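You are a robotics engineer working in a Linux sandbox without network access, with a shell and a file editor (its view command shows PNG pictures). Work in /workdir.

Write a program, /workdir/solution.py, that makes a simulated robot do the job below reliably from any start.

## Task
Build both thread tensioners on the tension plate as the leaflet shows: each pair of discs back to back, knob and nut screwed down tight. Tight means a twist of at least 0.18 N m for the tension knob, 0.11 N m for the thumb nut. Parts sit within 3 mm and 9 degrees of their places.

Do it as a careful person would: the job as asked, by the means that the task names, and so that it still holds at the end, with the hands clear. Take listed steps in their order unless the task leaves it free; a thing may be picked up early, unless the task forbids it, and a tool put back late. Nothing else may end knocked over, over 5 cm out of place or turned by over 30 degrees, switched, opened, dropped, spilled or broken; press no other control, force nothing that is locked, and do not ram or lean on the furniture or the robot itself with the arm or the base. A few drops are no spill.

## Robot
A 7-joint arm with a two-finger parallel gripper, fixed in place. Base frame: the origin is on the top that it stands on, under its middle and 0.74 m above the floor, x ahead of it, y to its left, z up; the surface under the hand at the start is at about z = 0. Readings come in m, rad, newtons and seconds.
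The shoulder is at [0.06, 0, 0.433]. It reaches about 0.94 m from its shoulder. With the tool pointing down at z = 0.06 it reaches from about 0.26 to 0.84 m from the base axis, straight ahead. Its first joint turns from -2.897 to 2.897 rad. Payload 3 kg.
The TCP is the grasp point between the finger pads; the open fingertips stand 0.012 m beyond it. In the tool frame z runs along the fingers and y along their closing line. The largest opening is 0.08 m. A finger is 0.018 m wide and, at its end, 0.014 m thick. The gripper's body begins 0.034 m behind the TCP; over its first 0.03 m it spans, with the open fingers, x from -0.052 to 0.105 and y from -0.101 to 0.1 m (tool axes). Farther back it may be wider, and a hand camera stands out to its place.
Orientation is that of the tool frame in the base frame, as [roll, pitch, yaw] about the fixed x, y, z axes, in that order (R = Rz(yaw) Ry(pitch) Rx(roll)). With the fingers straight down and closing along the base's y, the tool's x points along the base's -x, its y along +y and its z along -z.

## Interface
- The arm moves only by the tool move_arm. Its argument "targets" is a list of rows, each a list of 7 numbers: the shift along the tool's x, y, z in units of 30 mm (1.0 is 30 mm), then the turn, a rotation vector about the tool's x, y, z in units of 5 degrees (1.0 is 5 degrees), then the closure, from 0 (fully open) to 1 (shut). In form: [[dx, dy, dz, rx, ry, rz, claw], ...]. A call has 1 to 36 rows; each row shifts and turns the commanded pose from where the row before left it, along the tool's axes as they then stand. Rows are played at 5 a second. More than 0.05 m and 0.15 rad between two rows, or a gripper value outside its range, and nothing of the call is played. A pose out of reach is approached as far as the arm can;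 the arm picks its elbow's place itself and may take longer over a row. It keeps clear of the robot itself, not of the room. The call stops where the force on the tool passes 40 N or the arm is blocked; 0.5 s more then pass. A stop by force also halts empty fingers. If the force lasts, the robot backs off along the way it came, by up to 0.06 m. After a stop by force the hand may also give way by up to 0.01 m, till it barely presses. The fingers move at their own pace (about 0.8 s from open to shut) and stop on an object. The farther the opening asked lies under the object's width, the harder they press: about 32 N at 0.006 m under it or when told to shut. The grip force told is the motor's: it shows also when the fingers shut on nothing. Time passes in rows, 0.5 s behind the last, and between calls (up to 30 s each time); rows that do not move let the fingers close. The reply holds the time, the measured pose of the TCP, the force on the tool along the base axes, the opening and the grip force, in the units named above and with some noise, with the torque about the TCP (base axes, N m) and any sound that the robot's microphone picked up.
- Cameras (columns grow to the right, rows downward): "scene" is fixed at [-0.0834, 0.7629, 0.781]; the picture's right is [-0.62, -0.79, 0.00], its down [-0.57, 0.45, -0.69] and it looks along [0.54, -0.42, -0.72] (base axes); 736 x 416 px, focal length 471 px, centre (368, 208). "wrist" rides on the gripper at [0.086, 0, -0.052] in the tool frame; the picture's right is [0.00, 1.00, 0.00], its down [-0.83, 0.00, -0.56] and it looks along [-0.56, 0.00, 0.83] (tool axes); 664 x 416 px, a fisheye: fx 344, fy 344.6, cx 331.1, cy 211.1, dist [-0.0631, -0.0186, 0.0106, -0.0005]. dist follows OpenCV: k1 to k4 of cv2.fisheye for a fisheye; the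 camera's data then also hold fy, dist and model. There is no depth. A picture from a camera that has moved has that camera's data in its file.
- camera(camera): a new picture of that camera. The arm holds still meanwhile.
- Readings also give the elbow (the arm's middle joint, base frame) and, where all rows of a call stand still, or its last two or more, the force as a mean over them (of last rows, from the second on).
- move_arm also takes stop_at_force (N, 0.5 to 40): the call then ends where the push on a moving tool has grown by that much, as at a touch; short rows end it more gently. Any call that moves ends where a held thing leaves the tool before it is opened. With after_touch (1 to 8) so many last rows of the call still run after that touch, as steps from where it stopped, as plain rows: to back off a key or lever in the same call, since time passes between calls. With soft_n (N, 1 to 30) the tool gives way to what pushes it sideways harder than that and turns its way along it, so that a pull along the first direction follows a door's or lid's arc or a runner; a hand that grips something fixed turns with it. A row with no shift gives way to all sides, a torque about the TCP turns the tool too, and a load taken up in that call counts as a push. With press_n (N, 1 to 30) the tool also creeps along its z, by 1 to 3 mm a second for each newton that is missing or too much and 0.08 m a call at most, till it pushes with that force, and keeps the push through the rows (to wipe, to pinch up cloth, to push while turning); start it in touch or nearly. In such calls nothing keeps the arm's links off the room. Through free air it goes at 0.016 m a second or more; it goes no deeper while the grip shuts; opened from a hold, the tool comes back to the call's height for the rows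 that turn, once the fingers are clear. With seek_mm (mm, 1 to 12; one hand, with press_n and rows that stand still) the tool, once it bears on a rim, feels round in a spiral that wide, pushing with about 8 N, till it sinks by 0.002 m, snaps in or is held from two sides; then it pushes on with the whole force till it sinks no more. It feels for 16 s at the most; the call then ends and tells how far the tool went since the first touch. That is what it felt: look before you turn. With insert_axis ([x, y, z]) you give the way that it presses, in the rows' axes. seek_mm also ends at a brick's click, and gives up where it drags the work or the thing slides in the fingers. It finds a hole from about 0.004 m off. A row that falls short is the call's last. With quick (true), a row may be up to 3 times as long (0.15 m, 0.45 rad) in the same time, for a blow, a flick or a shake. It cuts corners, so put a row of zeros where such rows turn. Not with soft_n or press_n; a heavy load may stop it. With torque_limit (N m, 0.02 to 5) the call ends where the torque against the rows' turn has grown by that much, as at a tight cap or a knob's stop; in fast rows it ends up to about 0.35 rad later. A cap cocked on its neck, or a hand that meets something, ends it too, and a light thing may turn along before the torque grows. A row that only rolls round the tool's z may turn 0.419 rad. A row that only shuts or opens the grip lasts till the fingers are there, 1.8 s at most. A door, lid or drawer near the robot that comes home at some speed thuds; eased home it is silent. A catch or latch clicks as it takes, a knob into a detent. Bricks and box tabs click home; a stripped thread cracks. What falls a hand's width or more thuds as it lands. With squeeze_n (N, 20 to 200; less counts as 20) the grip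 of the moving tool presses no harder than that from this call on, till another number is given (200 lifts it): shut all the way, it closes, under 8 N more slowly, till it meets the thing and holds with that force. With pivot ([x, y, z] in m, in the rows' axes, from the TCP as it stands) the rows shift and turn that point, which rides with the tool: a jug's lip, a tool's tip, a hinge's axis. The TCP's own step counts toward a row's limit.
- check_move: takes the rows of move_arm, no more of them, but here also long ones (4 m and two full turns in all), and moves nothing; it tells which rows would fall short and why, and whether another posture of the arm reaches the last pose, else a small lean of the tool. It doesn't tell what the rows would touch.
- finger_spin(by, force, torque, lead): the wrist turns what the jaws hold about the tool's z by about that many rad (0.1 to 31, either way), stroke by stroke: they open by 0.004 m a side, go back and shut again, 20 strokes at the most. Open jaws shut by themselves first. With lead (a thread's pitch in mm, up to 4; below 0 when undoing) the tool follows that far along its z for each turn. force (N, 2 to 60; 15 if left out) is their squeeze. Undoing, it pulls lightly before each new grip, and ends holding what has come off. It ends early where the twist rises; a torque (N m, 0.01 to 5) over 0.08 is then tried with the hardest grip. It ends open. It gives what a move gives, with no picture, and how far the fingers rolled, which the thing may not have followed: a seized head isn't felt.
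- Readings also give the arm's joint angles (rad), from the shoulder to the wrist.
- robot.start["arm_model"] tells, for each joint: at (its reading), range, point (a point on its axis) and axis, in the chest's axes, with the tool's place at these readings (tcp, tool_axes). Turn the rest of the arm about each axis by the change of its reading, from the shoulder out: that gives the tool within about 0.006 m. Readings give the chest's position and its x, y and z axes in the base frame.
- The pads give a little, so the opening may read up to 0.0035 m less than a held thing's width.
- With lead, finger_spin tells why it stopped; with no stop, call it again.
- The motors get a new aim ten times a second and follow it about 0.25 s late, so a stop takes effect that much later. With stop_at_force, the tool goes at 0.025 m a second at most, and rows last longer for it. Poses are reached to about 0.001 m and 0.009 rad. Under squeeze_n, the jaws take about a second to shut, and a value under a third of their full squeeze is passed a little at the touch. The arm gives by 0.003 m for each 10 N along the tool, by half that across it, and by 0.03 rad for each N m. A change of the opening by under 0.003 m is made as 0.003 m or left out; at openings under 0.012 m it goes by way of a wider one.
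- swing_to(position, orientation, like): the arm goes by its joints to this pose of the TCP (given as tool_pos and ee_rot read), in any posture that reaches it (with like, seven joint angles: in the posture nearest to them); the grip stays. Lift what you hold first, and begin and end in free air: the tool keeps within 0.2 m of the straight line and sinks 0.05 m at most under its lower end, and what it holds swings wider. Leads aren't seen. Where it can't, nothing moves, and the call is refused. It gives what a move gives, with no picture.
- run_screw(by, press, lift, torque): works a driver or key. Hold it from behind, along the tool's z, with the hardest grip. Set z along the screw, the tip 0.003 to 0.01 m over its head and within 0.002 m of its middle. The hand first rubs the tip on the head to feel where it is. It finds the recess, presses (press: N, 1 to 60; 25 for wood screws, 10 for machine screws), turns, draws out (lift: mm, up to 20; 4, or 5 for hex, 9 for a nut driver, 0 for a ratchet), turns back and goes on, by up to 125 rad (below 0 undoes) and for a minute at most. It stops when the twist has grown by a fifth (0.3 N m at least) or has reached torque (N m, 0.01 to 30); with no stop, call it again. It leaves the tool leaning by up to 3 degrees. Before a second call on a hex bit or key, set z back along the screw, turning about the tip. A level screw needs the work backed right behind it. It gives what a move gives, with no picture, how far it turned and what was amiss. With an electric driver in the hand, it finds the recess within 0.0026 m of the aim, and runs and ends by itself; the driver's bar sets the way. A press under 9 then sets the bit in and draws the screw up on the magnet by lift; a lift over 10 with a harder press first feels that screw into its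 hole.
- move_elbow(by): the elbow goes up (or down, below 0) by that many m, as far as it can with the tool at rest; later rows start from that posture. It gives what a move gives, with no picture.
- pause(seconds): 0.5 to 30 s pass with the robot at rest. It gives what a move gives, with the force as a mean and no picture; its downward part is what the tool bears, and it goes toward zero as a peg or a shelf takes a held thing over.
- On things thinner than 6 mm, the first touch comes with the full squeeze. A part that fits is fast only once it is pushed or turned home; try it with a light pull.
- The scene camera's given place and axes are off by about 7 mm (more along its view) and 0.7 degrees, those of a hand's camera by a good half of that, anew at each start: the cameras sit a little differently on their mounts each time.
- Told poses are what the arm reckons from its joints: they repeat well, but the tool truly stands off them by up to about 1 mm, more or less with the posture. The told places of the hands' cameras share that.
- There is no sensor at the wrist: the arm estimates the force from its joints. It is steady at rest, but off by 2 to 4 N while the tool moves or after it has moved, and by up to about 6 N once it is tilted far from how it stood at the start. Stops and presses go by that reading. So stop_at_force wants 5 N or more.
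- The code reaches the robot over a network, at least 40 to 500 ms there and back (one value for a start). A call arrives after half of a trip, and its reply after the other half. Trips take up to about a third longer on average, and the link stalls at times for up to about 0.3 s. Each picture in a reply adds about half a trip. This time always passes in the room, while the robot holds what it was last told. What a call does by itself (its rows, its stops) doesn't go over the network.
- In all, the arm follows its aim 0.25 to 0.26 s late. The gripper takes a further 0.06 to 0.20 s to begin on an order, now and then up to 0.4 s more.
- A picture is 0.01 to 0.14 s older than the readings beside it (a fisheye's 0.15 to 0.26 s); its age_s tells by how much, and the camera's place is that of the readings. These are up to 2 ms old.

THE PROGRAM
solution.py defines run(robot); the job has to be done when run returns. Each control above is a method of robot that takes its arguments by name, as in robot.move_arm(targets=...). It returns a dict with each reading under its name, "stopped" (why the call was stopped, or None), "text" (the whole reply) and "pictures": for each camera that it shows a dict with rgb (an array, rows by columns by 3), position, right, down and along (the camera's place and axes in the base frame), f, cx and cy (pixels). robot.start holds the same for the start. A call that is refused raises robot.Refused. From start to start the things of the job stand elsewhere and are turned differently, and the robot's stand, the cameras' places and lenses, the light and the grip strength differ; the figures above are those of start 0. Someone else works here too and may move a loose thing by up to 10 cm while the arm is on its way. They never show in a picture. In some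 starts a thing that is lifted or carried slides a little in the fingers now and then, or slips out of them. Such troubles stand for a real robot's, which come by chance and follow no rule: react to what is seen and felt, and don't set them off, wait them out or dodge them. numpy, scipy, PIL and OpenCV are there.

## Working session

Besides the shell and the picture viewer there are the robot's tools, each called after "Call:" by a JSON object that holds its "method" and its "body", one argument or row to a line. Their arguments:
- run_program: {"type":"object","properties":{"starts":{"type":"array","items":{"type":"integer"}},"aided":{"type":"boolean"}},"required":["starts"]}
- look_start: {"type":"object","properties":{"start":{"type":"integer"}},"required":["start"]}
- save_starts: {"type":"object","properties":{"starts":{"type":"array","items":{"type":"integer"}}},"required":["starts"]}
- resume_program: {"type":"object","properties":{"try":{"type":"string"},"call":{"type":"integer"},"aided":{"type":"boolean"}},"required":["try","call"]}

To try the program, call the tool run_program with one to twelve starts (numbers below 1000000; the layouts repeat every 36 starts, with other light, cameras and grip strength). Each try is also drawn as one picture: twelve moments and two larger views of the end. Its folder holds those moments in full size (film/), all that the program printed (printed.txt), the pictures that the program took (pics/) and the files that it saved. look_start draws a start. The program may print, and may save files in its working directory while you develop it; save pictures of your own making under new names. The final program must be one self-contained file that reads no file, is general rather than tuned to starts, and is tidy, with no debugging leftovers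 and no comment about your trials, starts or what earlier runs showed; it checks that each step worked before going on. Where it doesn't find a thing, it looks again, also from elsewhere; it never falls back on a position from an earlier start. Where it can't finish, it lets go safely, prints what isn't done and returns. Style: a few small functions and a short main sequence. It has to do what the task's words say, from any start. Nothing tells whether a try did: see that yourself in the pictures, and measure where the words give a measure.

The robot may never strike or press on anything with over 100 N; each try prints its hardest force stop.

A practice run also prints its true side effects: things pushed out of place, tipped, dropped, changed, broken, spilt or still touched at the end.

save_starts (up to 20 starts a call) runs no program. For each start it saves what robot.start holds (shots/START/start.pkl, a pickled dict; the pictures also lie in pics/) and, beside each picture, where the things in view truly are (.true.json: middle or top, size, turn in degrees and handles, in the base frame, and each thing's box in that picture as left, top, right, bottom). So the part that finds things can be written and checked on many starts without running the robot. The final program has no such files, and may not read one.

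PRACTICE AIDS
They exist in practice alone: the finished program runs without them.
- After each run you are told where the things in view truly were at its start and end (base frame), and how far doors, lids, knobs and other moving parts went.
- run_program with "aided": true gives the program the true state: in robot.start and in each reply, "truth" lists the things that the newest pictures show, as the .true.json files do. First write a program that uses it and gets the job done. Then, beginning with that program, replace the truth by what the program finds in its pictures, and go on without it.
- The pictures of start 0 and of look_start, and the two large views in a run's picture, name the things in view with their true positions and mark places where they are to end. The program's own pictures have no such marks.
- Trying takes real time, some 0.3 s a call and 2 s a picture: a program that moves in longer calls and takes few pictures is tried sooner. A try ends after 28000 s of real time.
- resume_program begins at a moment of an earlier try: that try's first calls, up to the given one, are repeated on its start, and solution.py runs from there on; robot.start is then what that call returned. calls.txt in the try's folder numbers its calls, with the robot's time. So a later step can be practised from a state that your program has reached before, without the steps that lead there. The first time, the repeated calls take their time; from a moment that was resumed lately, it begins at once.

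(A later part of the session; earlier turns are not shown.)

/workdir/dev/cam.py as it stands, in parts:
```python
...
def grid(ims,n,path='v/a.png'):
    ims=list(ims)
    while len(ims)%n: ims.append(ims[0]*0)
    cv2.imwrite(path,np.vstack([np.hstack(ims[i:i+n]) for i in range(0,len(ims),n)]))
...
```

```bash
cd /workdir && cat src/c_find.py src/e_arm.py
```

```text
# ---------------------------------------------------------------- finding the fixed things

def floor_grid(footing, half, step, z):
    ticks = np.arange(-half, half + step / 2, step)
    return to_world(footing, lattice(ticks, ticks, [z])).reshape(len(ticks), len(ticks), 3)


def from_above(view, grid):
    """A picture's tints on a level grid; the last layer tells where it shows the grid."""
    seen = view.shows(grid)[..., None].astype(np.float32)
    return np.dstack([sample(view.tint, view.pixels(grid)) * seen, seen])


def patch_means(layers, step, patches):
    """For every place on a grid, the mean tints of rectangles [x, y, half x, half y] around it."""
    means = []
    for x, y, half_x, half_y in np.array(patches) / step:
        sums = cv2.blur(layers, (2 * int(half_y) + 1, 2 * int(half_x) + 1))
        sums = cv2.warpAffine(sums, np.array([[1, 0, -y], [0, 1, -x]]), sums.shape[:2])
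        means.append(sums[..., :3] / np.where(sums[..., 3:] > 0.3, sums[..., 3:], np.nan))
    return np.array(means)


def border(half, inset, width):
    x, y = half - inset
    return [[x, 0, width, y], [-x, 0, width, y], [0, y, x, width], [0, -y, x, width]]


def plate_likeness(layers, step):
    """A pale sheet in a wooden frame, with two dark bosses."""
    spots = [[post.along, y, 0.006, 0.006] for y in (0, 0.025, -0.025) for post in (MAIN, PRE)]
    m = patch_means(layers, step, border(SHEET_HALF, -0.005, 0.004) + border(SHEET_HALF, 0.008, 0.006) + spots)
    frame = np.clip((m[:4, ..., 1] - m[4:8, ..., 1]) / 0.4, -1, 1)
    bosses = np.clip((np.minimum(m[10:12, ..., 0], m[12:14, ..., 0]) - m[8:10, ..., 0]) / 0.5, -1, 1)
    return np.nan_to_num(np.r_[frame, bosses]).mean(0)


def board_likeness(layers, step):
    """A rectangle that is redder than the table around it."""
    m = patch_means(layers, step, border(BOARD_HALF, 0.006, 0.006) + border(BOARD_HALF, -0.006, 0.006))
    return np.nan_to_num(np.tanh((m[:4, ..., 1:] - m[4:, ..., 1:]).sum(-1) / 0.5)).mean(0)


def best_footings(likeness, layers, grid, yaws, count):
    """The best matches on an unturned grid as (score, footing), well apart from each other."""
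    size, step = grid.shape[:2], grid[1, 0, 0] - grid[0, 0, 0]
    scores = []
    for yaw in yaws:
        turn = cv2.getRotationMatrix2D([(size[0] - 1) / 2] * 2, -np.degrees(yaw), 1)
        score = likeness(cv2.warpAffine(layers, turn, size), step)
        scores.append(cv2.warpAffine(score, turn, size, flags=cv2.WARP_INVERSE_MAP))
    scores, found = np.array(scores), []
    for _ in range(count):
        k, i, j = np.unravel_index(scores.argmax(), scores.shape)
        found.append((scores[k, i, j], np.r_[grid[i, j, :2], yaws[k]]))
        scores[:, np.linalg.norm(grid - grid[i, j], axis=-1) < 0.14] = -1
    return found


def plate_guesses(view, centre, half, step):
    grid = floor_grid([*centre[:2], 0], half, step, SHEET_Z)
    return best_footings(plate_likeness, from_above(view, grid), grid, np.radians(np.arange(0, 180, 5)), 3)


def leaflet_likeness(views, footings, gap):
    """A leaning, pale sheet: how well its four sides stand out, for many footings at once."""
    across, up = np.linspace(-0.9, 0.9, 12) * LEAFLET_HALF, np.linspace(0.05, 0.95, 12) * LEAFLET_TOP
    sides = np.array([[lattice(across, [g]), lattice(across, [LEAFLET_TOP - g]),
                       lattice([g - LEAFLET_HALF], up), lattice([LEAFLET_HALF - g], up)] for g in (gap, -gap)])
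    x, z = sides[..., 0], sides[..., 1]
    y = z * LEAFLET_LEAN / LEAFLET_TOP
    at_x, at_y, yaw = np.atleast_2d(footings).T[..., None, None, None]
    points = np.stack(np.broadcast_arrays(at_x + np.cos(yaw) * x - np.sin(yaw) * y,
                                          at_y + np.sin(yaw) * x + np.cos(yaw) * y, z), -1)
    score = 0
    for view in views:
        paleness = cv2.medianBlur(view.tint[..., 0] - 2 * view.tint[..., 1], 5)
        values, seen = sample(paleness, view.pixels(points)), view.shows(points).all(1)
        usual = np.median(values[:, 0], axis=(1, 2), keepdims=True)
        step = np.tanh((values[:, 0] - values[:, 1]) / 0.2) - 0.5 * np.tanh(abs(values[:, 0] - usual) / 0.4)
        score = score + (step * seen).mean((1, 2)) / len(views)
    return score


def find_leaflet(views, plate):
    """The score and footing of the leaflet's lower edge, on either long side of the plate."""
    nearby = lattice(np.arange(-0.24, 0.25, 0.02), np.arange(0.06, 0.38, 0.016), np.radians(np.arange(-24, 25, 6)))
    footings = np.vstack([np.c_[to_world(plate + [0, 0, turn], nearby)[:, :2], nearby[:, 2] + plate[2] + turn]
                          for turn in (0, np.pi)])
    fits = []
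    for footing in footings[np.argsort(-leaflet_likeness(views, footings, 0.02))[:4]]:
        for gap in (0.014, 0.007):
            near = footing + gap * lattice(*[np.linspace(-1.5, 1.5, 7)] * 3) * [1, 1, 4]
            scores = leaflet_likeness(views, near, gap)
            footing = near[scores.argmax()]
        fits.append((scores.max(), footing))
    return max(fits, key=lambda fit: fit[0])


# ---------------------------------------------------------------- the room around the arm

def arm_points(poses):
    """Where wrist and elbow stand with the elbow up, and whether the joints are likely to allow it."""
    fingers = axes_of(poses)[:, :, 2]
    knuckle = poses[:, :3] - 0.2104 * fingers - SHOULDER
    outward = unit(knuckle * [1, 1, 0])
    wrist = knuckle - 0.088 * unit(outward - (outward * fingers).sum(1, keepdims=True) * fingers)
    span = np.linalg.norm(wrist, axis=1)
    rise = np.arcsin(wrist[:, 2] / span) + np.arccos(np.clip((span ** 2 - 0.0476) / (0.6532 * span), -1, 1))
    elbow = 0.3266 * (np.cos(rise)[:, None] * outward + np.sin(rise)[:, None] * UP)
    lean = [np.arctan2((v * outward).sum(1), -v[:, 2]) for v in (fingers, wrist - elbow)]
    return wrist + SHOULDER, elbow + SHOULDER, (0.213 < span) & (span < 0.715) & (lean[0] - lean[1] < 0.37)


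def hand_balls(opening):
    """Balls [x, y, z, radius] in the tool's axes that stand for the fingers, hand and cameras."""
    half = opening / 2
    finger = np.vstack([lattice([-0.0092, 0, 0.0092], half + np.array([0, 0.007, 0.014]), [0.012, 0.002, -0.008], [0]),
                        [0, half + 0.016, -0.026, 0.012]])
    return np.vstack([finger, finger * [1, -1, 1, 1],
                      lattice([-0.009, 0.009], np.linspace(-0.09, 0.09, 13), [-0.047], [0.013]),
                      lattice([0], np.linspace(-0.078, 0.078, 7), [-0.078], [0.028]),
                      lattice([-0.046], [-0.018, 0, 0.018], [-0.05, -0.07, -0.09], [0.008]),
                      [[-0.032, 0, -0.062, 0.02], [0.095, 0, -0.063, 0.027], [0.06, 0, -0.085, 0.02]],
                      [[0, 0, -0.13, 0.055], [0, 0, -0.18, 0.07], [0, 0, -0.25, 0.06]]])


class Room:
    """What is known to stand on the table."""

    def __init__(self):
        self.plate = self.leaflet = None
        self.boards = []
        self.things = np.zeros((0, 4))      # upright cylinders [x, y, radius, top]

    def tip(self, post):
        return to_world(self.plate, [post.along, 0, post.top])

    def note(self, centre, radius, top):
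        self.things = np.vstack([self.things, [*centre[:2], radius, top]])

    def forget(self, centre, within=0.012):
        self.things = self.things[np.linalg.norm(self.things[:, :2] - centre[:2], axis=1) > within]

    def from_tall(self, points):
        """The distance from the robot's stand and from the leaflet."""
        stand = box_distance(points, [-0.21, -0.135, 0.07], [0.145, 0.213, 0.1])
        column = np.linalg.norm(points[..., :2] - [0.04, 0], axis=-1) - 0.09
        if self.leaflet is None:
            return np.minimum(column, points[..., 2] - LEAFLET_TOP)
        local = to_local(self.leaflet, points)
        leaflet = np.maximum(box_distance(local, [-LEAFLET_HALF, 0, -1], [LEAFLET_HALF, 0.2, LEAFLET_TOP]),
                             local @ unit(np.array([0, -LEAFLET_TOP, LEAFLET_LEAN])))
        return np.minimum.reduce([stand, column, leaflet - 0.008])

    def from_floor(self, points):
        """The distance from the table, the peg boards and the plate with its tabs."""
        slabs = [(board, BOARD_HALF + 0.003, BOARD_Z) for board in self.boards]
        if self.plate is not None:
            slabs += [(self.plate, PLINTH_HALF, SHEET_Z), (self.plate, np.array([0.115, 0.011]), 0.005)]
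        return np.minimum.reduce([points[..., 2]] + [box_distance(to_local(footing, points), [*-half, -1], [*half, top])
                                                     for footing, half, top in slabs])

    def from_things(self, points):
        """The distance from the parts, pegs, posts and the thread guide."""
        if self.plate is None:
            return points[..., 2]
        fixed = [[*self.tip(post)[:2], 0.008, post.top + 0.002] for post in (MAIN, PRE)]
        fixed.append([*to_world(self.plate, [-0.005, 0.026, 0])[:2], 0.006, 0.056])
        x, y, radius, top = np.vstack([self.things, fixed]).T
        distance = np.full(points.shape[:-1], 1.0)
        low = points[..., 2] < 0.16
        p = points[low][:, None]
        distance[low] = np.maximum(np.hypot(p[..., 0] - x, p[..., 1] - y) - radius, p[..., 2] - top).min(-1)
        return distance

    def clearance(self, poses, opening):
        """For each pose, the least gap between the robot and what is known here."""
        balls = hand_balls(opening)
        wrist, elbow, _ = arm_points(poses)
        forearm = wrist[:, None] + (elbow - wrist)[:, None] * np.array([[0], [0.25], [0.5]])
        points = np.concatenate([poses[:, None, :3] + balls[:, :3] @ axes_of(poses).swapaxes(1, 2), forearm], 1)
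        distance = np.minimum.reduce([self.from_tall(points), self.from_floor(points), self.from_things(points)])
        return (distance - np.r_[balls[:, 3], 0.075, 0.085, 0.085]).min(1)

    def in_sight(self, eyes, points):
        """Whether the stand, the leaflet and the plate leave the lines of sight free."""
        free = True
        for share in np.linspace(0.15, 0.9, 11) ** 2:
            way = points + share * (eyes - points)
            plinth = box_distance(to_local(self.plate, way), [*-PLINTH_HALF, -1], [*PLINTH_HALF, SHEET_Z])
            free = free & (self.from_tall(way) > 0.004) & (plinth > 0)
        return free


# ---------------------------------------------------------------- moving

def path_through(waypoints, step=0.04, turn=0.12):
    """Poses at small steps from waypoint to waypoint, going round the robot's column."""
    polar = np.array(waypoints, float)
    x, y = (polar[:, :2] - SHOULDER[:2]).T
    polar[:, 0], polar[:, 1] = np.hypot(x, y), np.arctan2(y, x)
    path = [polar[:1]]
    for a, b in zip(polar, polar[1:]):
        length = np.linalg.norm((b - a)[:3] * [1, max(a[0], b[0]), 1])
        count = int(max(length / step, np.linalg.norm((b - a)[3:]) / turn)) + 1
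        path.append(np.linspace(a, b, count + 1)[1:])
    path = np.vstack(path)
    return np.c_[SHOULDER[0] + path[:, 0] * np.cos(path[:, 1]), path[:, 0] * np.sin(path[:, 1]), path[:, 2:]]


def drawn_in(pose, height, level):
    """A pose above this one; with level, upright and in the middle of the arm's reach."""
    out = pose[:2] - SHOULDER[:2]
    place = SHOULDER[:2] + unit(out) * np.clip(np.linalg.norm(out), 0.34, 0.66) if level else pose[:2]
    return np.r_[place, max(pose[2], height), pose[3], pose[4:] * (not level)]


class Arm:
    """The robot's controls in poses, kept clear of the room."""

    def __init__(self, robot):
        self.robot, self.state, self.room = robot, robot.start, Room()
        self.opening, self.mount = OPEN, np.zeros(6)

    @property
    def pose(self):
        axes = Rotation.from_euler("xyz", self.state["ee_rot"]).as_matrix() @ FINGERS_DOWN
        pose = np.r_[self.state["tool_pos"], Rotation.from_matrix(axes).as_euler("ZYX")]
        joints = self.state["joint angles"]
        return unwound(pose, -joints[6] - joints[4] / 2)

    def rows(self, path):
        axes = Rotation.from_matrix(axes_of(path))
        shifts = axes[:-1].inv().apply(np.diff(path[:, :3], axis=0)) / 0.03
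        turns = (axes[:-1].inv() * axes[1:]).as_rotvec(degrees=True) / 5
        return np.c_[shifts, turns, np.full(len(turns), 1 - self.opening / OPEN)].round(6).tolist()

    def can_follow(self, waypoints):
        rows = self.rows(path_through([self.pose, *waypoints], 0.1, 0.45))
        return len(rows) <= 36 and "would fall short" not in self.robot.check_move(targets=rows)

    def follow(self, waypoints, step=0.04, rest=0, touch=None):
        """Moves through the waypoints. With touch (N), tells whether that push ended the move."""
        rows = self.rows(path_through([self.pose, *waypoints, *[waypoints[-1]] * rest], step))
        options = {"stop_at_force": touch} if touch else {}
        for first in range(0, len(rows), 36):
            self.state = self.robot.move_arm(targets=rows[first:first + 36], **options)
            if self.state["stopped"]:
                if touch:
                    return True
                raise Trouble(self.state["stopped"])
        if np.linalg.norm(self.pose[:3] - waypoints[-1][:3]) > 0.012:
            raise Trouble("the arm fell short of its aim")
        return False

    def shift(self, by, **options):
        return self.follow([shifted(self.pose, by)], **options)

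    def settle(self, place, within=0.0003):
        """Takes out what is left of the error in the tool's place."""
        for _ in range(5):
            error = place - self.pose[:3]
            if np.linalg.norm(error * [1, 1, 0.4]) < within:
                break
            self.shift(error)

    def jaws(self, opening):
        """Sets the opening (0 shuts) and gives the width reached."""
        self.opening = min(opening, OPEN)
        self.shift([0, 0, 0], rest=1)
        return self.state["width"]

    def routes(self, goal):
        """Lists of waypoints that lead to the goal clear of the room, the shortest first."""
        start = self.pose
        margin = min(0.012, *self.room.clearance(np.array([start, goal]), self.opening) - 0.003)
        choices = [[goal]] + [[drawn_in(start, height, False), drawn_in(start, height, first),
                               drawn_in(goal, height, last), drawn_in(goal, height, False), goal]
                              for height in (0.14, 0.21, 0.34) for first, last in product((0, 1), repeat=2)]
        for waypoints in choices:
            if self.room.clearance(path_through([start, *waypoints], 0.012, 0.08), self.opening).min() > margin:
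                yield waypoints

    def go_to_first(self, plans, rest=2):
        """Goes to the start of the first plan (a list of poses) that the arm can follow to its end."""
        for _, plan in zip(range(30), plans):
            for _, route in zip(range(4), self.routes(plan[0])):
                if self.can_follow([*route, *plan[1:]]):
                    self.follow(route, rest=rest)
                    return plan
        raise Trouble("there is no clear way there")

    def picture(self):
        picture = self.robot.camera(camera="wrist")["pictures"]["wrist"]
        return View(picture, self.pose, self.state["width"], self.mount)

    def usable(self, poses, gap, opening=OPEN):
        """Which poses are likely in reach and leave the gap."""
        twist = poses[:, 3] - np.arctan2(poses[:, 1], poses[:, 0] - SHOULDER[0])
        good = arm_points(poses)[2] & (-2.1 < twist) & (twist < 3.7)
        if good.any():
            good[good] = self.room.clearance(poses[good], opening) > gap
        return good

    def look_at(self, point, distance, heading=None, elevation=1.3):
        """A picture of the point from about that distance, heading and elevation."""
        heading = self.pose[3] if heading is None else heading
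        turn, pitch, aside, scale = lattice(np.radians(np.arange(-180, 180, 20)), [0, 0.3, 0.6],
                                            [-0.3, 0, 0.15], [1, 1.25, 1.6]).T
        poses = np.c_[np.zeros((len(turn), 3)), heading + turn, pitch, 0 * turn]
        axes = axes_of(poses)
        rays = np.einsum("nij,nj->ni", axes @ CAMERA_AXES, np.c_[0 * aside, np.sin(aside), np.cos(aside)])
        eyes = point - rays * distance * scale[:, None]
        poses[:, :3] = eyes - axes @ CAMERA_PLACE
        poses = unwound(poses)
        cost = 0.25 * abs(turn) + abs(np.arcsin(-rays[:, 2]) - elevation) + 0.5 * abs(aside) + 0.3 * pitch + scale
        good = self.usable(poses, 0.018)
        if self.room.leaflet is not None:
            good &= self.room.in_sight(eyes, point) & (to_local(self.room.leaflet, poses[:, :3])[:, 1] < 0.1)
        self.go_to_first([poses[i]] for i in np.argsort(cost) if good[i])
        return self.picture()
```

```bash
cd /workdir && for f in dev/base.py dev/cam.py dev/ba.py dev/show.py dev/t2.py dev/t3.py; do echo "#### $f"; cat $f; done; cat solution.py; cat v/tr.txt | head -40
```

```text
#### dev/base.py
import numpy as np, cv2, pickle, time
from scipy.spatial.transform import Rotation as Rot

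def pose_of(r):
    return np.array(r['tool_pos'],float), Rot.from_euler('xyz',r['ee_rot']).as_matrix()
def down(yaw,pitch=0.0):
    """camera looks along heading yaw; pitch>0 raises the camera"""
    return Rot.from_euler('z',yaw).as_matrix()@Rot.from_euler('y',pitch).as_matrix()@np.diag([-1.,1,-1])
CAM=np.array([0.086,0,-0.052])
class A:
    def __init__(s,robot):
        s.r=robot; s.last=robot.start; s.claw=0 if s.last['width']>0.078 else 1; s.shots=[]
    @property
    def p(s): return pose_of(s.last)[0]
    @property
    def R(s): return pose_of(s.last)[1]
    def rows(s,p,R,claw=None,step=0.04,turn=0.12,n=None):
        claw=s.claw if claw is None else claw
        rv=Rot.from_matrix(s.R.T@R).as_rotvec()
        n=n or max(1,int(np.ceil(max(np.linalg.norm(p-s.p)/step,np.linalg.norm(rv)/turn))))
        out=[];Rc=s.R;d=(p-s.p)/n;dR=Rot.from_rotvec(rv/n).as_matrix()
        for i in range(n):
            out.append([*map(float,Rc.T@d/0.03),*map(float,np.degrees(rv/n)/5),float(claw)]);Rc=Rc@dR
        s.claw=claw
        return out
    def play(s,rows,**k):
        for i in range(0,len(rows),36):
            s.last=s.r.move_arm(targets=rows[i:i+36],**k)
            if s.last['stopped']:
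                print('STOP',s.last['stopped']); break
        return s.last
    def go(s,p,R=None,claw=None,step=0.04,n=None,fine=0,**k):
        R=s.R if R is None else R
        p=np.array(p,float)
        s.play(s.rows(p,R,claw,step,n=n),**k)
        for i in range(fine): s.play(s.rows(p,R))
        return s.last
    def grip(s,claw,**k):
        s.claw=claw; return s.play([[0,0,0,0,0,0,claw]]*2,**k)
    def swing(s,p,R,**k):
        s.last=s.r.swing_to(position=list(map(float,p)),orientation=list(map(float,Rot.from_matrix(R).as_euler('xyz'))),**k)
    def shot(s,name):
        r=s.r.camera(camera='wrist'); r['pose']=pose_of(s.last); r['q']=s.last['joint angles']; r['width']=s.last['width']; s.shots.append((name,r)); return r
    def save(s):
        pickle.dump(s.shots,open('shots.pkl','wb'))
    def shift(s,d,n=1,hold=0,**k):
        return s.play([[*map(float,s.R.T@np.array(d)/n/.03),0,0,0,s.claw]]*n+[[0,0,0,0,0,0,s.claw]]*hold,**k)
    def fine(s,p,tol=.00025):
        for i in range(4):
            e=np.array(p)-s.p
            if np.linalg.norm(e[:2])<tol and abs(e[2])<.0007: break
            s.shift(e)
        return np.array(p)-s.p
#### dev/cam.py
import pickle,cv2,numpy as np
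from scipy.spatial.transform import Rotation as Rot
class V:
    def __init__(s,r,cal=np.zeros(6)):
        p=r['pictures']['wrist']; s.p=p; s.rgb=p['rgb']; s.r=r
        s.R0=np.c_[p['right'],p['down'],p['along']]; u,_,v=np.linalg.svd(s.R0); s.R0=u@v; s.o0=np.array(p['position']); s.set(cal)
    def set(s,cal):
        s.o=s.o0+s.R0@cal[:3]; s.R=s.R0@Rot.from_rotvec(cal[3:6]).as_matrix(); return s
    def proj(s,X):
        c=(np.asarray(X)-s.o)@s.R; r=np.hypot(c[...,0],c[...,1])+1e-12; t=np.arctan2(r,c[...,2]); k=s.p['dist']; t2=t*t
        d=t*(1+t2*(k[0]+t2*(k[1]+t2*(k[2]+t2*k[3]))))/r
        return np.stack([s.p['cx']+s.p['f']*d*c[...,0],s.p['cy']+s.p['fy']*d*c[...,1]],-1)
    def ray(s,uv):
        uv=np.asarray(uv,float); x=(uv[...,0]-s.p['cx'])/s.p['f']; y=(uv[...,1]-s.p['cy'])/s.p['fy']; d=np.hypot(x,y)+1e-12; t=d.copy(); k=s.p['dist']
        for i in range(10):
            t2=t*t; t=d/(1+t2*(k[0]+t2*(k[1]+t2*(k[2]+t2*k[3]))))
        return np.stack([np.sin(t)*x/d,np.sin(t)*y/d,np.cos(t)],-1)@s.R.T
    def onz(s,uv,z):
        d=s.ray(uv); return s.o+d*((z-s.o[2])/d[...,2])[...,None]
def crop(v,X,w=80,h=80,k=4,gamma=.7,draw=None):
    c=v.proj(X).round().astype(int)
    im=cv2.copyMakeBorder(v.rgb[:,:,::-1],300,300,300,300,0)[c[1]+300-h:c[1]+300+h,c[0]+300-w:c[0]+300+w]
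    im=(255*(im/255.)**gamma).astype(np.uint8)
    im=cv2.resize(im,None,fx=k,fy=k,interpolation=cv2.INTER_CUBIC)
    if draw is not None:
        for q in (v.proj(draw)-c+[w,h]+.5)*k-.5: cv2.circle(im,tuple(int(a) for a in q.round()),0 if k<4 else 1,(0,255,0),-1)
    return np.ascontiguousarray(im[::-1,::-1])
def grid(ims,n,path='v/a.png'):
    ims=list(ims)
    while len(ims)%n: ims.append(ims[0]*0)
    cv2.imwrite(path,np.vstack([np.hstack(ims[i:i+n]) for i in range(0,len(ims),n)]))
def ortho(v,c,z,yaw=0,w=.11,h=.07,res=.0004):
    x,y=np.meshgrid(np.arange(-w,w,res),np.arange(h,-h,-res)); cs,sn=np.cos(yaw),np.sin(yaw)
    uv=v.proj(np.stack([c[0]+cs*x-sn*y,c[1]+sn*x+cs*y,x*0+z],-1)).astype(np.float32)
    return cv2.remap(v.rgb,uv[...,0],uv[...,1],cv2.INTER_CUBIC)
def find_edges(v,P,Q,reach):
    """P contour points, Q points a little along the contour"""
    uv=v.proj(P); t=v.proj(Q)-uv; t/=np.linalg.norm(t,axis=1)[:,None]+1e-12; n=np.c_[-t[:,1],t[:,0]]
    if not hasattr(v,'f32'): v.f32=cv2.GaussianBlur(v.rgb.astype(np.float32),(0,0),.7)
    s=np.arange(-reach-1,reach+1.01,.5)
    prof=0
    for k in(-1.5,0,1.5):
        g=(uv[:,None]+k*t[:,None]+n[:,None]*s[None,:,None]).astype(np.float32)
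        prof=prof+cv2.remap(v.f32,g[...,0],g[...,1],cv2.INTER_CUBIC,borderMode=cv2.BORDER_REPLICATE)/3
    G=np.linalg.norm(prof[:,2:]-prof[:,:-2],axis=2); s=s[1:-1]
    i=G[:,1:-1].argmax(1)+1; j=np.arange(len(i)); a,b,c=G[j,i-1],G[j,i],G[j,i+1]
    off=s[i]+.25*np.clip((c-a)/np.maximum(2*b-a-c,1e-6),-1,1)
    ok=(b>=a)&(b>=c)&(uv[:,0]>10)&(uv[:,0]<654)&(uv[:,1]>6)&(uv[:,1]<405)&(np.hypot(*(uv-[331,211]).T)<335)
    ok&=~((uv[:,1]>285)&(abs(uv[:,0]-331)>90))
    return uv+n*off[:,None],n,np.minimum(b/10,1)*ok
def ring(c,r,a): return np.c_[c[0]+r*np.cos(a),c[1]+r*np.sin(a),c[2]+0*a]
def cyl(v,c,r,z0,z1,parts='sbt',n=12):
    d=v.o[:2]-c; a0=np.arctan2(d[1],d[0]); da=np.arccos(min(r/np.linalg.norm(d),.999)); P=[];Q=[]
    if 's' in parts:
        for sg in(-1,1):
            z=np.linspace(z0,z1,n+2)[1:-1]; p=ring([*c,0],r,np.full(n,a0+sg*da)); p[:,2]=z; P.append(p);Q.append(p+[0,0,1e-4])
    if 'b' in parts:
        a=a0+np.linspace(-da,da,n); P.append(ring([*c,z0],r,a));Q.append(ring([*c,z0],r,a+.01))
    if 't' in parts:
        a=a0+np.linspace(da,2*np.pi-da,n); P.append(ring([*c,z1],r,a));Q.append(ring([*c,z1],r,a+.01))
    if 'u' in parts:
        a=a0+np.r_[np.linspace(da,2.4,n//2),-np.linspace(da,2.4,n//2)]; P.append(ring([*c,z1],r,a));Q.append(ring([*c,z1],r,a+.01))
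    return np.vstack(P),np.vstack(Q)
#### dev/ba.py
from cam import *
import sys
from scipy.optimize import least_squares
np.set_printoptions(suppress=True,linewidth=160)
S=pickle.load(open('runs/006_start2/shots.pkl','rb'))
for mode in('tool','cam'):
  Vs=[V(r) for n,r in S if n in('plate','post')]
  if mode=='tool':
    for v in Vs:
        P,R=v.r['pose']; v.o0=P+R@[.0864,0,-.0519]; v.R0=R@np.array([[0,1,0],[-.8267,0,-.5626],[-.5626,0,.8267]]).T
  def model(v,x,stage):
    c=x[6:9];ex=np.array([np.cos(x[9]),np.sin(x[9]),0]);ey=np.array([-ex[1],ex[0],0]);P=[];Q=[]
    for sg in(-1,1):
        p=c+np.linspace(-.95,.95,30)[:,None]*x[10]*ex+sg*x[11]*ey;P.append(p);Q.append(p+1e-4*ex)
        p=c+np.linspace(-.9,.9,15)[:,None]*x[11]*ey+sg*x[10]*ex;P.append(p);Q.append(p+1e-4*ey)
    if stage:
      for k in(12,18):
        b=(c+x[k]*ex+x[k+1]*ey)[:2]
        p,q=cyl(v,b,x[k+2],c[2],c[2]+x[k+3],'sbu');P.append(p);Q.append(q)
        p,q=cyl(v,b,x[k+4],c[2]+x[k+3],c[2]+x[k+5],'st');P.append(p);Q.append(q)
    return np.vstack(P),np.vstack(Q)
  yaw=np.radians(-133); c=np.array([.572,.172])-.044*np.array([-np.sin(yaw),np.cos(yaw)])
  x=np.r_[np.zeros(6),c,.028,np.radians(-135.5),.08,.038, .038,0,.01,.012,.004,.06, -.042,0,.0065,.012,.003,.05]
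  for reach,stage in((14,0),(8,0),(4,0),(8,1),(8,1),(6,1),(4,1),(3,1),(2,1),(2,1)):
    E=[find_edges(v.set(x[:6]),*model(v,x,stage),reach) for v in Vs]
    def res(x): return np.concatenate([((v.set(x[:6]).proj(model(v,x,stage)[0])-e[0])*e[1]).sum(1)*e[2] for v,e in zip(Vs,E)])
    o=least_squares(res,x,loss='cauchy',f_scale=reach/4,x_scale=1e-3,max_nfev=15);x=o.x
  r=o.fun[o.fun!=0];print(mode,np.median(abs(r)),r.std(),(x*1e3).round(2))
  # per view shift
  for v,e in zip(Vs,E):
    def res(d):
        y=x.copy();y[6:9]+=d; return ((v.set(x[:6]).proj(model(v,y,1)[0])-e[0])*e[1]).sum(1)*e[2]
    print((least_squares(res,np.zeros(3),loss='cauchy',f_scale=.5,x_scale=1e-3).x*1e3).round(2),end='')
  print()
np.save('v/x.npy',x)
ex=np.array([np.cos(x[9]),np.sin(x[9]),0])
grid([crop(v,x[6:9]+x[k]*ex+[0,0,.04],55,75,4,draw=model(v,x,1)[0]) for v,k in((Vs[9],12),(Vs[8],12),(Vs[11],18),(Vs[14],18))],4)
#### dev/show.py
import sys
from cam import *
S=pickle.load(open(sys.argv[1]+'/shots.pkl','rb'))
sel=eval('S'+sys.argv[2]) if len(sys.argv)>2 else S
ims=[]
for n,r in sel:
    im=(255*(r['pictures']['wrist']['rgb'][:,:,::-1]/255.)**.7).astype(np.uint8)[176:416,231:431][::-1,::-1]
    im=cv2.resize(im,None,fx=1.5,fy=1.5,interpolation=cv2.INTER_CUBIC); cv2.putText(im,n,(3,15),0,.5,(0,255,255),1); ims.append(im)
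grid(ims,min(6,len(ims)) if len(ims)!=8 else 4)
#### dev/t2.py
import pickle,json,glob
exec(open('src/a_geom.py').read()+open('src/b_view.py').read())
def truth(s):
    T={}
    for c in ('scene','wrist'):
        for t in json.load(open(f'shots/{s}/pics/000_{c}.true.json'))['things']: T[(t['name'],tuple(t['centre']))]=t
    return list(T.values())
if __name__=='__main__':
  o=[];ims=[]
  for s in range(36):
    p=pickle.load(open(f'shots/{s}/start.pkl','rb'))['pictures']['scene']; T=truth(s)
    aim=p['position']-p['along']*p['position'][2]/p['along'][2]
    mid=np.mean([t['centre'] for t in T if t['name']=='large tension disc'],0)
    o.append(round(float(np.linalg.norm((aim-mid)[:2])),2))
    L=[t for t in T if t['name']=='leaflet']
    if L and s in(0,4,13,18,19,22):
        v=View(p); f=[*L[0]['centre'][:2],np.radians(L[0]['yaw'])]
        uv=v.pixels(to_world(f,np.array([[-.21,0,0],[.21,0,0],[.21,.136,.265],[-.21,.136,.265]])-[0,.0965,0]))
        im=p['rgb'][:,:,::-1].copy(); cv2.polylines(im,[uv.round().astype(np.int32)],True,(0,255,0)); c=uv.mean(0).astype(int)
        ims.append(cv2.copyMakeBorder(im,200,200,200,200,0)[c[1]+50:c[1]+350,c[0]+60:c[0]+340])
  print(o); cv2.imwrite('v/a.png',np.hstack(ims))
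#### dev/t3.py
from t2 import *
import time
exec(open('src/c_find.py').read())
for s in range(36):
    d=pickle.load(open(f'shots/{s}/start.pkl','rb')); T=truth(s); t0=time.time()
    v=View(d['pictures']['scene']); pl=plate_guesses(v,[.35,0],.6,.006)[0][1]
    sc,f=find_leaflet([v],pl)
    if np.cos(f[2]-pl[2])<0: pl[2]+=np.pi
    L=[t for t in T if t['name']=='leaflet']
    loc=to_local(pl,np.array([t['centre'] for t in T if t['name']!='leaflet']))
    print(s,round(sc,2),to_local(pl,np.r_[f[:2],0])[:2].round(2),[((to_local(f,np.array(t['centre']))[:2]-[0,.0965]).round(3),round((t['yaw']-np.degrees(f[2])+180)%360-180)) for t in L],loc.min(0)[:2].round(2),loc.max(0)[:2].round(2),round(time.time()-t0,1))
import numpy as np, cv2, pickle, time
from scipy.spatial.transform import Rotation as Rot

def pose_of(r):
    return np.array(r['tool_pos'],float), Rot.from_euler('xyz',r['ee_rot']).as_matrix()
def down(yaw,pitch=0.0):
    """camera looks along heading yaw; pitch>0 raises the camera"""
    return Rot.from_euler('z',yaw).as_matrix()@Rot.from_euler('y',pitch).as_matrix()@np.diag([-1.,1,-1])
CAM=np.array([0.086,0,-0.052])
class A:
    def __init__(s,robot):
        s.r=robot; s.last=robot.start; s.claw=0 if s.last['width']>0.078 else 1; s.shots=[]
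    @property
    def p(s): return pose_of(s.last)[0]
    @property
    def R(s): return pose_of(s.last)[1]
    def rows(s,p,R,claw=None,step=0.04,turn=0.12,n=None):
        claw=s.claw if claw is None else claw
        rv=Rot.from_matrix(s.R.T@R).as_rotvec()
        n=n or max(1,int(np.ceil(max(np.linalg.norm(p-s.p)/step,np.linalg.norm(rv)/turn))))
        out=[];Rc=s.R;d=(p-s.p)/n;dR=Rot.from_rotvec(rv/n).as_matrix()
        for i in range(n):
            out.append([*map(float,Rc.T@d/0.03),*map(float,np.degrees(rv/n)/5),float(claw)]);Rc=Rc@dR
        s.claw=claw
        return out
    def play(s,rows,**k):
        for i in range(0,len(rows),36):
            s.last=s.r.move_arm(targets=rows[i:i+36],**k)
            if s.last['stopped']:
                print('STOP',s.last['stopped']); break
        return s.last
    def go(s,p,R=None,claw=None,step=0.04,n=None,fine=0,**k):
        R=s.R if R is None else R
        p=np.array(p,float)
        s.play(s.rows(p,R,claw,step,n=n),**k)
        for i in range(fine): s.play(s.rows(p,R))
        return s.last
    def grip(s,claw,**k):
        s.claw=claw; return s.play([[0,0,0,0,0,0,claw]]*2,**k)
    def swing(s,p,R,**k):
        s.last=s.r.swing_to(position=list(map(float,p)),orientation=list(map(float,Rot.from_matrix(R).as_euler('xyz'))),**k)
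    def shot(s,name):
        r=s.r.camera(camera='wrist'); r['pose']=pose_of(s.last); r['q']=s.last['joint angles']; r['width']=s.last['width']; s.shots.append((name,r)); return r
    def save(s):
        pickle.dump(s.shots,open('shots.pkl','wb'))
    def shift(s,d,n=1,hold=0,**k):
        return s.play([[*map(float,s.R.T@np.array(d)/n/.03),0,0,0,s.claw]]*n+[[0,0,0,0,0,0,s.claw]]*hold,**k)
    def fine(s,p,tol=.00025):
        for i in range(4):
            e=np.array(p)-s.p
            if np.linalg.norm(e[:2])<tol and abs(e[2])<.0007: break
            s.shift(e)
        return np.array(p)-s.p
def brief(r): return ' | '.join(l for l in r['text'].split('\n') if not l.startswith(('chest','joint','elbow','ee_','force','grasp','mean')))
def run(robot):
    np.set_printoptions(suppress=True,linewidth=160,precision=4)
    a=A(robot)
    for P,z,w,tq in(([.5696,.2371],.0825,.025,(.13,.16,.2,.25,.3,.4,.5,.7)),([.513,.1804],.103,.031,(.2,.25,.32,.4,.5,.65,.8,1.0))):
        a.go([*a.p[:2],.14]);a.go([*P,.14],down(.4),claw=1-(w+.012)/.08)
        for t in tq:
            a.go([*P,z],step=.01)
            a.last=r=robot.finger_spin(by=3,force=15,lead=1,torque=t); s=a.shot('x')
            print(t,brief(r),[(t['centre'],t['yaw']) for t in s['truth'] if t['name']==('thumb nut' if w<.03 else 'tension knob')])
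            if 'crack' in r['text']: break
    a.go([*a.p[:2],.15]); a.go([.40,.31,.15],down(.75),claw=.75)
    for deg in (-10,-20,-25,-30,-40,0,20,40,45,50,55,60,70,80):
        th=np.radians(deg)
        z0=max(.016,.125*np.sin(-th)-.034*np.cos(th),.06*np.sin(th)-.034*np.cos(th))+(.006 if deg<65 else .03)
        a.go([.40,.31,z0+.03],down(.75,th)); a.go([.40,.31,z0],step=.01)
        a.last=r=robot.move_arm(targets=[[*map(float,a.R.T@[0,0,-.002]/.03),0,0,0,.75]]*30,stop_at_force=6); print(deg,a.p,np.degrees(np.arccos(-a.R[2,2])).round(1),r['moment'],r['joint angles'],(r['stopped'] or '')[:40])
        a.shift([0,0,.04],2)
--- 0
   felt washer [0.143, 0.426, 0.021] [0.021, 0.02, 0.005] 160.0 0 [0.018, 0.023] 
   large coil spring [0.791, 0.265, 0.008] [0.014, 0.014, 0.015] -12.0 0 [0.0, 0.015] 
   large tension disc [0.273, 0.379, 0.017] [0.036, 0.036, 0.006] 160.0 180 [0.014, 0.02] 
   large tension disc [0.59, 0.338, 0.021] [0.036, 0.036, 0.006] -175.0 0 [0.018, 0.024] 
   leaflet [0.452, 0.046, 0.133] [0.42, 0.193, 0.265] 174.0 0 [0.0, 0.265] 
   pressure collar [0.232, 0.468, 0.023] [0.021, 0.02, 0.01] 160.0 0 [0.018, 0.028] 
   scale ring [0.303, 0.261, 0.006] [0.034, 0.032, 0.012] 80.0 0 [0.0, 0.012] 
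   small coil spring [0.578, 0.19, 0.012] [0.011, 0.011, 0.024] 144.0 0 [0.0, 0.024] 
   small tension disc [0.297, 0.445, 0.021] [0.026, 0.026, 0.006] 160.0 0 [0.018, 0.024] 
   small tension disc [0.665, 0.275, 0.017] [0.026, 0.026, 0.006] -175.0 180 [0.014, 0.02] 
   tension knob [0.191, 0.544, 0.015] [0.031, 0.031, 0.022] -159.0 96 [-0.004, 0.033] 
   thumb nut [0.772, 0.439, 0.009] [0.025, 0.025, 0.018] -47.0 0 [0.0, 0.018] 
--- 1
   felt washer [0.071, -0.301, 0.021] [0.021, 0.02, 0.005] -144.0 0 [0.018, 0.023] 
   large coil spring [0.507, -0.18, 0.008] [0.014, 0.014, 0.015] -4.0 0 [0.0, 0.015] 
   large tension disc [0.183, -0.22, 0.017] [0.036, 0.036, 0.006] -144.0 180 [0.014, 0.02] 
   large tension disc [0.525, -0.295, 0.021] [0.036, 0.036, 0.006] 179.0 0 [0.018, 0.024] 
   leaflet [0.428, -0.569, 0.133] [0.42, 0.193, 0.265] -171.0 0 [0.0, 0.265] 
   peg board [0.593, -0.331, 0.012] [0.2, 0.13, 0.024] 179.0 0 [0.0, 0.024] 
   pressure collar [0.086, -0.204, 0.023] [0.021, 0.02, 0.01] -144.0 0 [0.018, 0.028] 
   scale ring [0.125, -0.384, 0.006] [0.034, 0.032, 0.012] 110.0 0 [0.0, 0.012] 
   small coil spring [0.431, -0.235, 0.012] [0.011, 0.011, 0.024] -92.0 0 [0.0, 0.024] 
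   small tension disc [0.142, -0.163, 0.021] [0.026, 0.026, 0.006] -144.0 0 [0.018, 0.024] 
   small tension disc [0.593, -0.366, 0.017] [0.026, 0.026, 0.006] 179.0 180 [0.014, 0.02] 
   tension knob [0.076, -0.497, 0.011] [0.031, 0.031, 0.022] -28.0 0 [0.0, 0.022] 
   thumb nut [0.709, -0.319, 0.012] [0.025, 0.025, 0.018] -112.0 94 [-0.003, 0.027] 
--- 2
   felt washer [0.372, -0.058, 0.021] [0.021, 0.02, 0.005] -138.0 0 [0.018, 0.023] 
   large coil spring [0.697, 0.515, 0.008] [0.014, 0.014, 0.015] -108.0 0 [0.0, 0.015] 
   large tension disc [0.475, 0.034, 0.017] [0.036, 0.036, 0.006] -138.0 180 [0.014, 0.02] 
   large tension disc [0.693, 0.302, 0.021] [0.036, 0.036, 0.006] -145.0 0 [0.018, 0.024] 
   leaflet [0.649, -0.075, 0.133] [0.42, 0.193, 0.265] -129.0 0 [0.0, 0.265] 
   peg board [0.4, 0.014, 0.012] [0.2, 0.13, 0.024] -138.0 0 [0.0, 0.024] 
   pressure collar [0.377, 0.04, 0.023] [0.021, 0.02, 0.01] -138.0 0 [0.018, 0.028] 
   scale ring [0.446, -0.055, 0.006] [0.034, 0.032, 0.012] -98.0 0 [0.0, 0.012] 
   small coil spring [0.544, 0.402, 0.012] [0.011, 0.011, 0.024] 140.0 0 [0.0, 0.024] 
   small tension disc [0.428, 0.086, 0.021] [0.026, 0.026, 0.006] -138.0 0 [0.018, 0.024] 
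   small tension disc [0.789, 0.285, 0.017] [0.026, 0.026, 0.006] -145.0 180 [0.014, 0.02] 
   tension knob [0.315, 0.129, 0.011] [0.031, 0.031, 0.022] -39.0 0 [0.0, 0.022] 
```

View /workdir/start0/pics/000_scene.png

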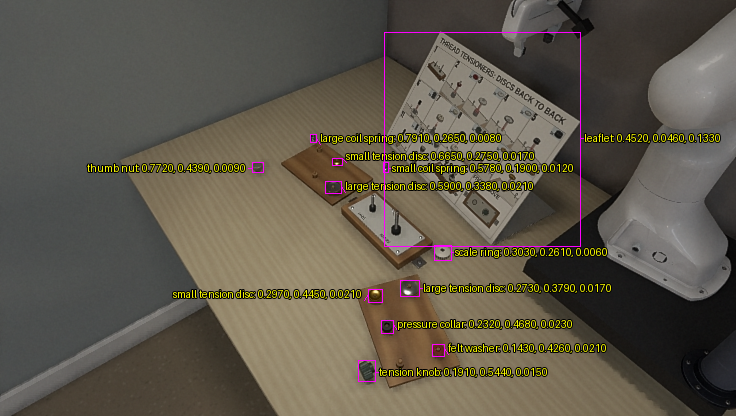

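```bash
cd /workdir && ls runs/006_start2 runs/006_start2/pics | head -80; python3 -c "
import pickle
S=pickle.load(open('runs/006_start2/shots.pkl','rb'))
print([n for n,r in S])
S=pickle.load(open('runs/010_start2/shots.pkl','rb'))
print([n for n,r in S])
print(S[0][1].keys()); print(S[0][1]['truth'][0]); print({k:v for k,v in S[0][1]['pictures']['wrist'].items() if k!='rgb'})
"; tail -30 runs/011_start2/printed.txt | cut -c1-330
```

```text
runs/006_start2:
calls.txt
film
film.png
pics
printed.txt
shots.pkl
solution.py

runs/006_start2/pics:
000_scene.json
000_scene.png
000_wrist.json
000_wrist.png
025_wrist.json
025_wrist.png
028_wrist.json
028_wrist.png
032_wrist.json
032_wrist.png
035_wrist.json
035_wrist.png
039_wrist.json
039_wrist.png
042_wrist.json
042_wrist.png
046_wrist.json
046_wrist.png
049_wrist.json
049_wrist.png
053_wrist.json
053_wrist.png
056_wrist.json
056_wrist.png
060_wrist.json
060_wrist.png
063_wrist.json
063_wrist.png
067_wrist.json
067_wrist.png
070_wrist.json
070_wrist.png
074_wrist.json
074_wrist.png
083_wrist.json
083_wrist.png
086_wrist.json
086_wrist.png
090_wrist.json
090_wrist.png
096_wrist.json
096_wrist.png
100_wrist.json
100_wrist.png
103_wrist.json
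103_wrist.png
109_wrist.json
109_wrist.png
113_wrist.json
113_wrist.png
116_wrist.json
116_wrist.png
122_wrist.json
122_wrist.png
126_wrist.json
126_wrist.png
129_wrist.json
129_wrist.png
136_wrist.json
136_wrist.png
139_wrist.json
139_wrist.png
143_wrist.json
143_wrist.png
145_wrist.json
145_wrist.png
147_wrist.json
147_wrist.png
149_wrist.json
149_wrist.png
['plate', 'plate', 'plate', 'plate', 'plate', 'plate', 'plate', 'post', 'post', 'post', 'post', 'post', 'post', 'post', 'post', 'scale ring', 'scale ring', 'scale ring', 'small coil spring', 'small coil spring', 'small coil spring', 'tension knob', 'tension knob', 'tension knob', 'thumb nut', 'thumb nut', 'thumb nut', 'large coil spring', 'large coil spring', 'fingers', 'fingers', 'fingers', 'fingers']
['pre felt washer', 'held felt washer', 'left felt washer', 'pre large tension disc', 'held large tension disc', 'left large tension disc', 'pre large tension disc', 'held large tension disc', 'left large tension disc', 'pre pressure collar', 'held pressure collar', 'left pressure collar', 'pre large coil spring', 'held large coil spring', 'left large coil spring', 'pre scale ring', 'held scale ring', 'left scale ring', 'pre tension knob', 'held tension knob', 'on tension knob', 'spun tension knob', 'spun tension knob', 'spun tension knob', 'left tension knob', 'pre small tension disc', 'held small tension disc', 'left small tension disc', 'pre small tension disc', 'held small tension disc', 'left small tension disc', 'pre small coil spring', 'held small coil spring', 'left small coil spring', 'pre thumb nut', 'held thumb nut', 'on thumb nut', 'spun thumb nut', 'spun thumb nut', 'spun thumb nut', 'spun thumb nut', 'spun thumb nut', 'left thumb nut']
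dict_keys(['stopped', 'text', 'taken', 'truth', 'pictures', 'pose', 'q', 'width'])
{'name': 'felt washer', 'centre': [0.372, -0.058, 0.021], 'size': [0.021, 0.02, 0.005], 'yaw': -138.0, 'tilt': 0, 'foot_top_z': [0.018, 0.023]}
{'position': array([ 0.3058, -0.0032,  0.1127]), 'right': array([ 6.430e-01,  7.659e-01, -2.000e-04]), 'down': array([ 0.6353, -0.5331,  0.5589]), 'along': array([ 0.4279, -0.3594, -0.8293]), 'f': 344.0, 'cx': 331.1, 'cy': 211.1, 'fy': 344.6, 'dist': array([-0.0631, -0.0186,  0.0106, -0.0005]), 'model': 'fisheye', 'age_s': 0.224}
0.13 time_s: 547.3 | tool_pos: [0.5701, 0.237, 0.0831] | moment: [0.36, -0.11, 0.05] | width: 0.0379 | fingers rolled: 0.035 | strokes: 2 | stopped: the twist at the wrist rose to the torque asked for [([0.569, 0.237, 0.077], 86.0)]
0.16 time_s: 560.3 | tool_pos: [0.5701, 0.2372, 0.0823] | moment: [0.38, -0.03, 0.15] | width: 0.0377 | fingers rolled: 0.035 | strokes: 2 | stopped: the twist at the wrist rose to the torque asked for [([0.569, 0.237, 0.077], 82.0)]
0.2 time_s: 586.8 | tool_pos: [0.5692, 0.237, 0.082] | moment: [0.36, -0.09, 0.0] | width: 0.0376 | fingers rolled: 2.321 | strokes: 4 | stopped: the twist at the wrist rose to the torque asked for [([0.569, 0.237, 0.077], 77.0)]
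0.25 time_s: 602.0 | tool_pos: [0.5697, 0.237, 0.0822] | moment: [0.64, 0.27, 0.0] | width: 0.0377 | fingers rolled: 0.541 | strokes: 2 | stopped: the twist at the wrist rose to the torque asked for [([0.569, 0.237, 0.077], 77.0)]
0.3 time_s: 629.4 | tool_pos: [0.5696, 0.2372, 0.0826] | moment: [0.51, 0.02, 0.05] | width: 0.0376 | fingers rolled: 3.002 | strokes: 3 [([0.569, 0.237, 0.077], 74.0)]
0.4 time_s: 648.3 | tool_pos: [0.5695, 0.2367, 0.0822] | moment: [0.2, -0.02, 0.08] | width: 0.0377 | fingers rolled: 3.002 | strokes: 2 [([0.569, 0.237, 0.077], 72.0)]
0.5 time_s: 673.7 | tool_pos: [0.5696, 0.2372, 0.0823] | moment: [0.35, 0.11, 0.21] | width: 0.0377 | fingers rolled: 3.002 | strokes: 3 [([0.569, 0.237, 0.077], 71.0)]
0.7 time_s: 698.4 | tool_pos: [0.5696, 0.2367, 0.0822] | moment: [0.28, -0.01, 0.05] | width: 0.0376 | fingers rolled: 3.002 | strokes: 3 [([0.569, 0.237, 0.077], 70.0)]
0.2 time_s: 717.4 | tool_pos: [0.5132, 0.1803, 0.103] | moment: [0.52, -0.38, -0.17] | width: 0.0454 | fingers rolled: 0.0 | strokes: 2 | stopped: the twist at the wrist rose to the torque asked for [([0.513, 0.18, 0.097], 8.0)]
0.25 time_s: 731.6 | tool_pos: [0.5134, 0.1804, 0.1028] | moment: [0.22, 0.22, 0.01] | width: 0.0454 | fingers rolled: 0.035 | strokes: 2 | stopped: the twist at the wrist rose to the torque asked for [([0.513, 0.18, 0.097], 7.0)]
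0.32 time_s: 748.7 | tool_pos: [0.5135, 0.1807, 0.1029] | moment: [0.44, -0.02, 0.02] | width: 0.0454 | fingers rolled: 0.541 | strokes: 2 | stopped: the twist at the wrist rose to the torque asked for [([0.513, 0.18, 0.097], -2.0)]
0.4 time_s: 763.8 | tool_pos: [0.5131, 0.1804, 0.1028] | moment: [0.4, -0.06, -0.04] | width: 0.0454 | fingers rolled: 0.209 | strokes: 2 | stopped: the twist at the wrist rose to the torque asked for [([0.513, 0.18, 0.097], -2.0)]
0.5 time_s: 783.3 | tool_pos: [0.5122, 0.1807, 0.1036] | moment: [0.26, 0.11, -0.02] | width: 0.0452 | fingers rolled: 3.002 | strokes: 3 [([0.513, 0.18, 0.097], -5.0)]
0.65 time_s: 804.4 | tool_pos: [0.5133, 0.1803, 0.1037] | moment: [0.14, 0.16, 0.0] | width: 0.0454 | fingers rolled: 3.002 | strokes: 3 [([0.513, 0.18, 0.097], -7.0)]
0.8 time_s: 829.7 | tool_pos: [0.5129, 0.1804, 0.1038] | moment: [0.3, 0.07, 0.08] | width: 0.0454 | fingers rolled: 3.002 | strokes: 3 [([0.513, 0.18, 0.097], -8.0)]
1.0 time_s: 855.9 | tool_pos: [0.5131, 0.1802, 0.1031] | moment: [0.4, 0.14, 0.25] | width: 0.0454 | fingers rolled: 3.002 | strokes: 3 [([0.513, 0.18, 0.097], -10.0)]
-10 [0.4001 0.3097 0.0141] 10.1 [0.23, 0.24, 0.08] [0.749, 0.808, -0.033, 2.412, -0.112, -0.257, 0.093] stopped in row 6: the force on the tool 
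-20 [0.3999 0.3101 0.0151] 19.8 [0.21, -0.12, -0.03] [0.784, 0.874, -0.058, 2.449, -0.084, -0.529, 0.08] stopped in row 5: the force on the tool 
-25 [0.4013 0.3106 0.0468] 23.0 [0.31, -0.01, -0.17] [0.665, 0.798, 0.075, 2.517, 0.059, -0.572, -0.096] 
-30 [0.4015 0.3119 0.0677] 24.4 [0.14, -0.05, 0.08] [0.658, 0.738, 0.091, 2.555, 0.084, -0.578, -0.115] 
-40 [0.4024 0.3128 0.0967] 26.1 [0.16, -0.04, -0.09] [0.665, 0.651, 0.089, 2.609, 0.087, -0.574, -0.108] 
0 [0.3998 0.3108 0.0128] 0.2 [0.26, -0.1, 0.15] [0.77, 0.775, -0.005, 2.342, 0.126, 0.023, -0.115] stopped in row 6: the force on the tool 
20 [0.4005 0.31   0.0151] 20.1 [0.25, 0.03, -0.05] [0.813, 0.796, -0.061, 2.124, 0.084, 0.576, -0.061] stopped in row 6: the force on the tool 
40 [0.4    0.3099 0.0156] 40.1 [0.5, -0.28, 0.09] [0.798, 0.937, -0.058, 1.815, 0.052, 1.093, -0.042] stopped in row 4: the force on the tool 
45 [0.4004 0.3113 0.0153] 44.9 [0.45, -0.2, 0.02] [0.791, 0.988, -0.049, 1.721, 0.038, 1.216, -0.035] stopped in row 6: the force on the tool 
50 [0.4007 0.3096 0.0151] 50.2 [0.52, -0.14, 0.18] [0.778, 1.047, -0.04, 1.623, 0.028, 1.349, -0.031] stopped in row 10: the force on the tool
55 [0.3999 0.3097 0.017 ] 54.9 [0.41, -0.14, 0.08] [0.77, 1.1, -0.031, 1.532, 0.021, 1.468, -0.017] stopped in row 11: the force on the tool
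60 [0.3999 0.311  0.023 ] 60.1 [0.38, -0.14, 0.13] [0.761, 1.157, -0.021, 1.424, 0.014, 1.607, -0.016] stopped in row 11: the force on the tool
70 [0.3996 0.3101 0.0338] 70.0 [0.43, 0.03, -0.14] [0.75, 1.285, -0.009, 1.208, 0.002, 1.871, -0.009] stopped in row 22: the force on the tool
80 [0.4012 0.3112 0.0435] 79.9 [0.51, -0.02, 0.27] [0.745, 1.464, 0.0, 0.904, -0.01, 2.166, -0.007] stopped in row 22: the force on the tool
```

```bash
cd /workdir && cat > dev/t4.py <<'E'
from cam import *
S=pickle.load(open('runs/006_start2/shots.pkl','rb'))
F=[r for n,r in S if n=='fingers']
print([r['width'] for r in F])
ims=[cv2.resize((255*(r['pictures']['wrist']['rgb'][:,:,::-1]/255.)**.6).astype(np.uint8)[256:416,131:531],None,fx=2,fy=2,interpolation=cv2.INTER_CUBIC) for r in F]
grid(ims,2)
P=[r for n,r in S if n in('plate','post')]
grid([cv2.resize(r['pictures']['wrist']['rgb'][:,:,::-1],None,fx=.75,fy=.75,interpolation=cv2.INTER_AREA) for r in P[::3]][:6],3,'v/b.png')
E
python3 dev/t4.py
```

```text
[0.0801, 0.0399, 0.0201, 0.0]
```

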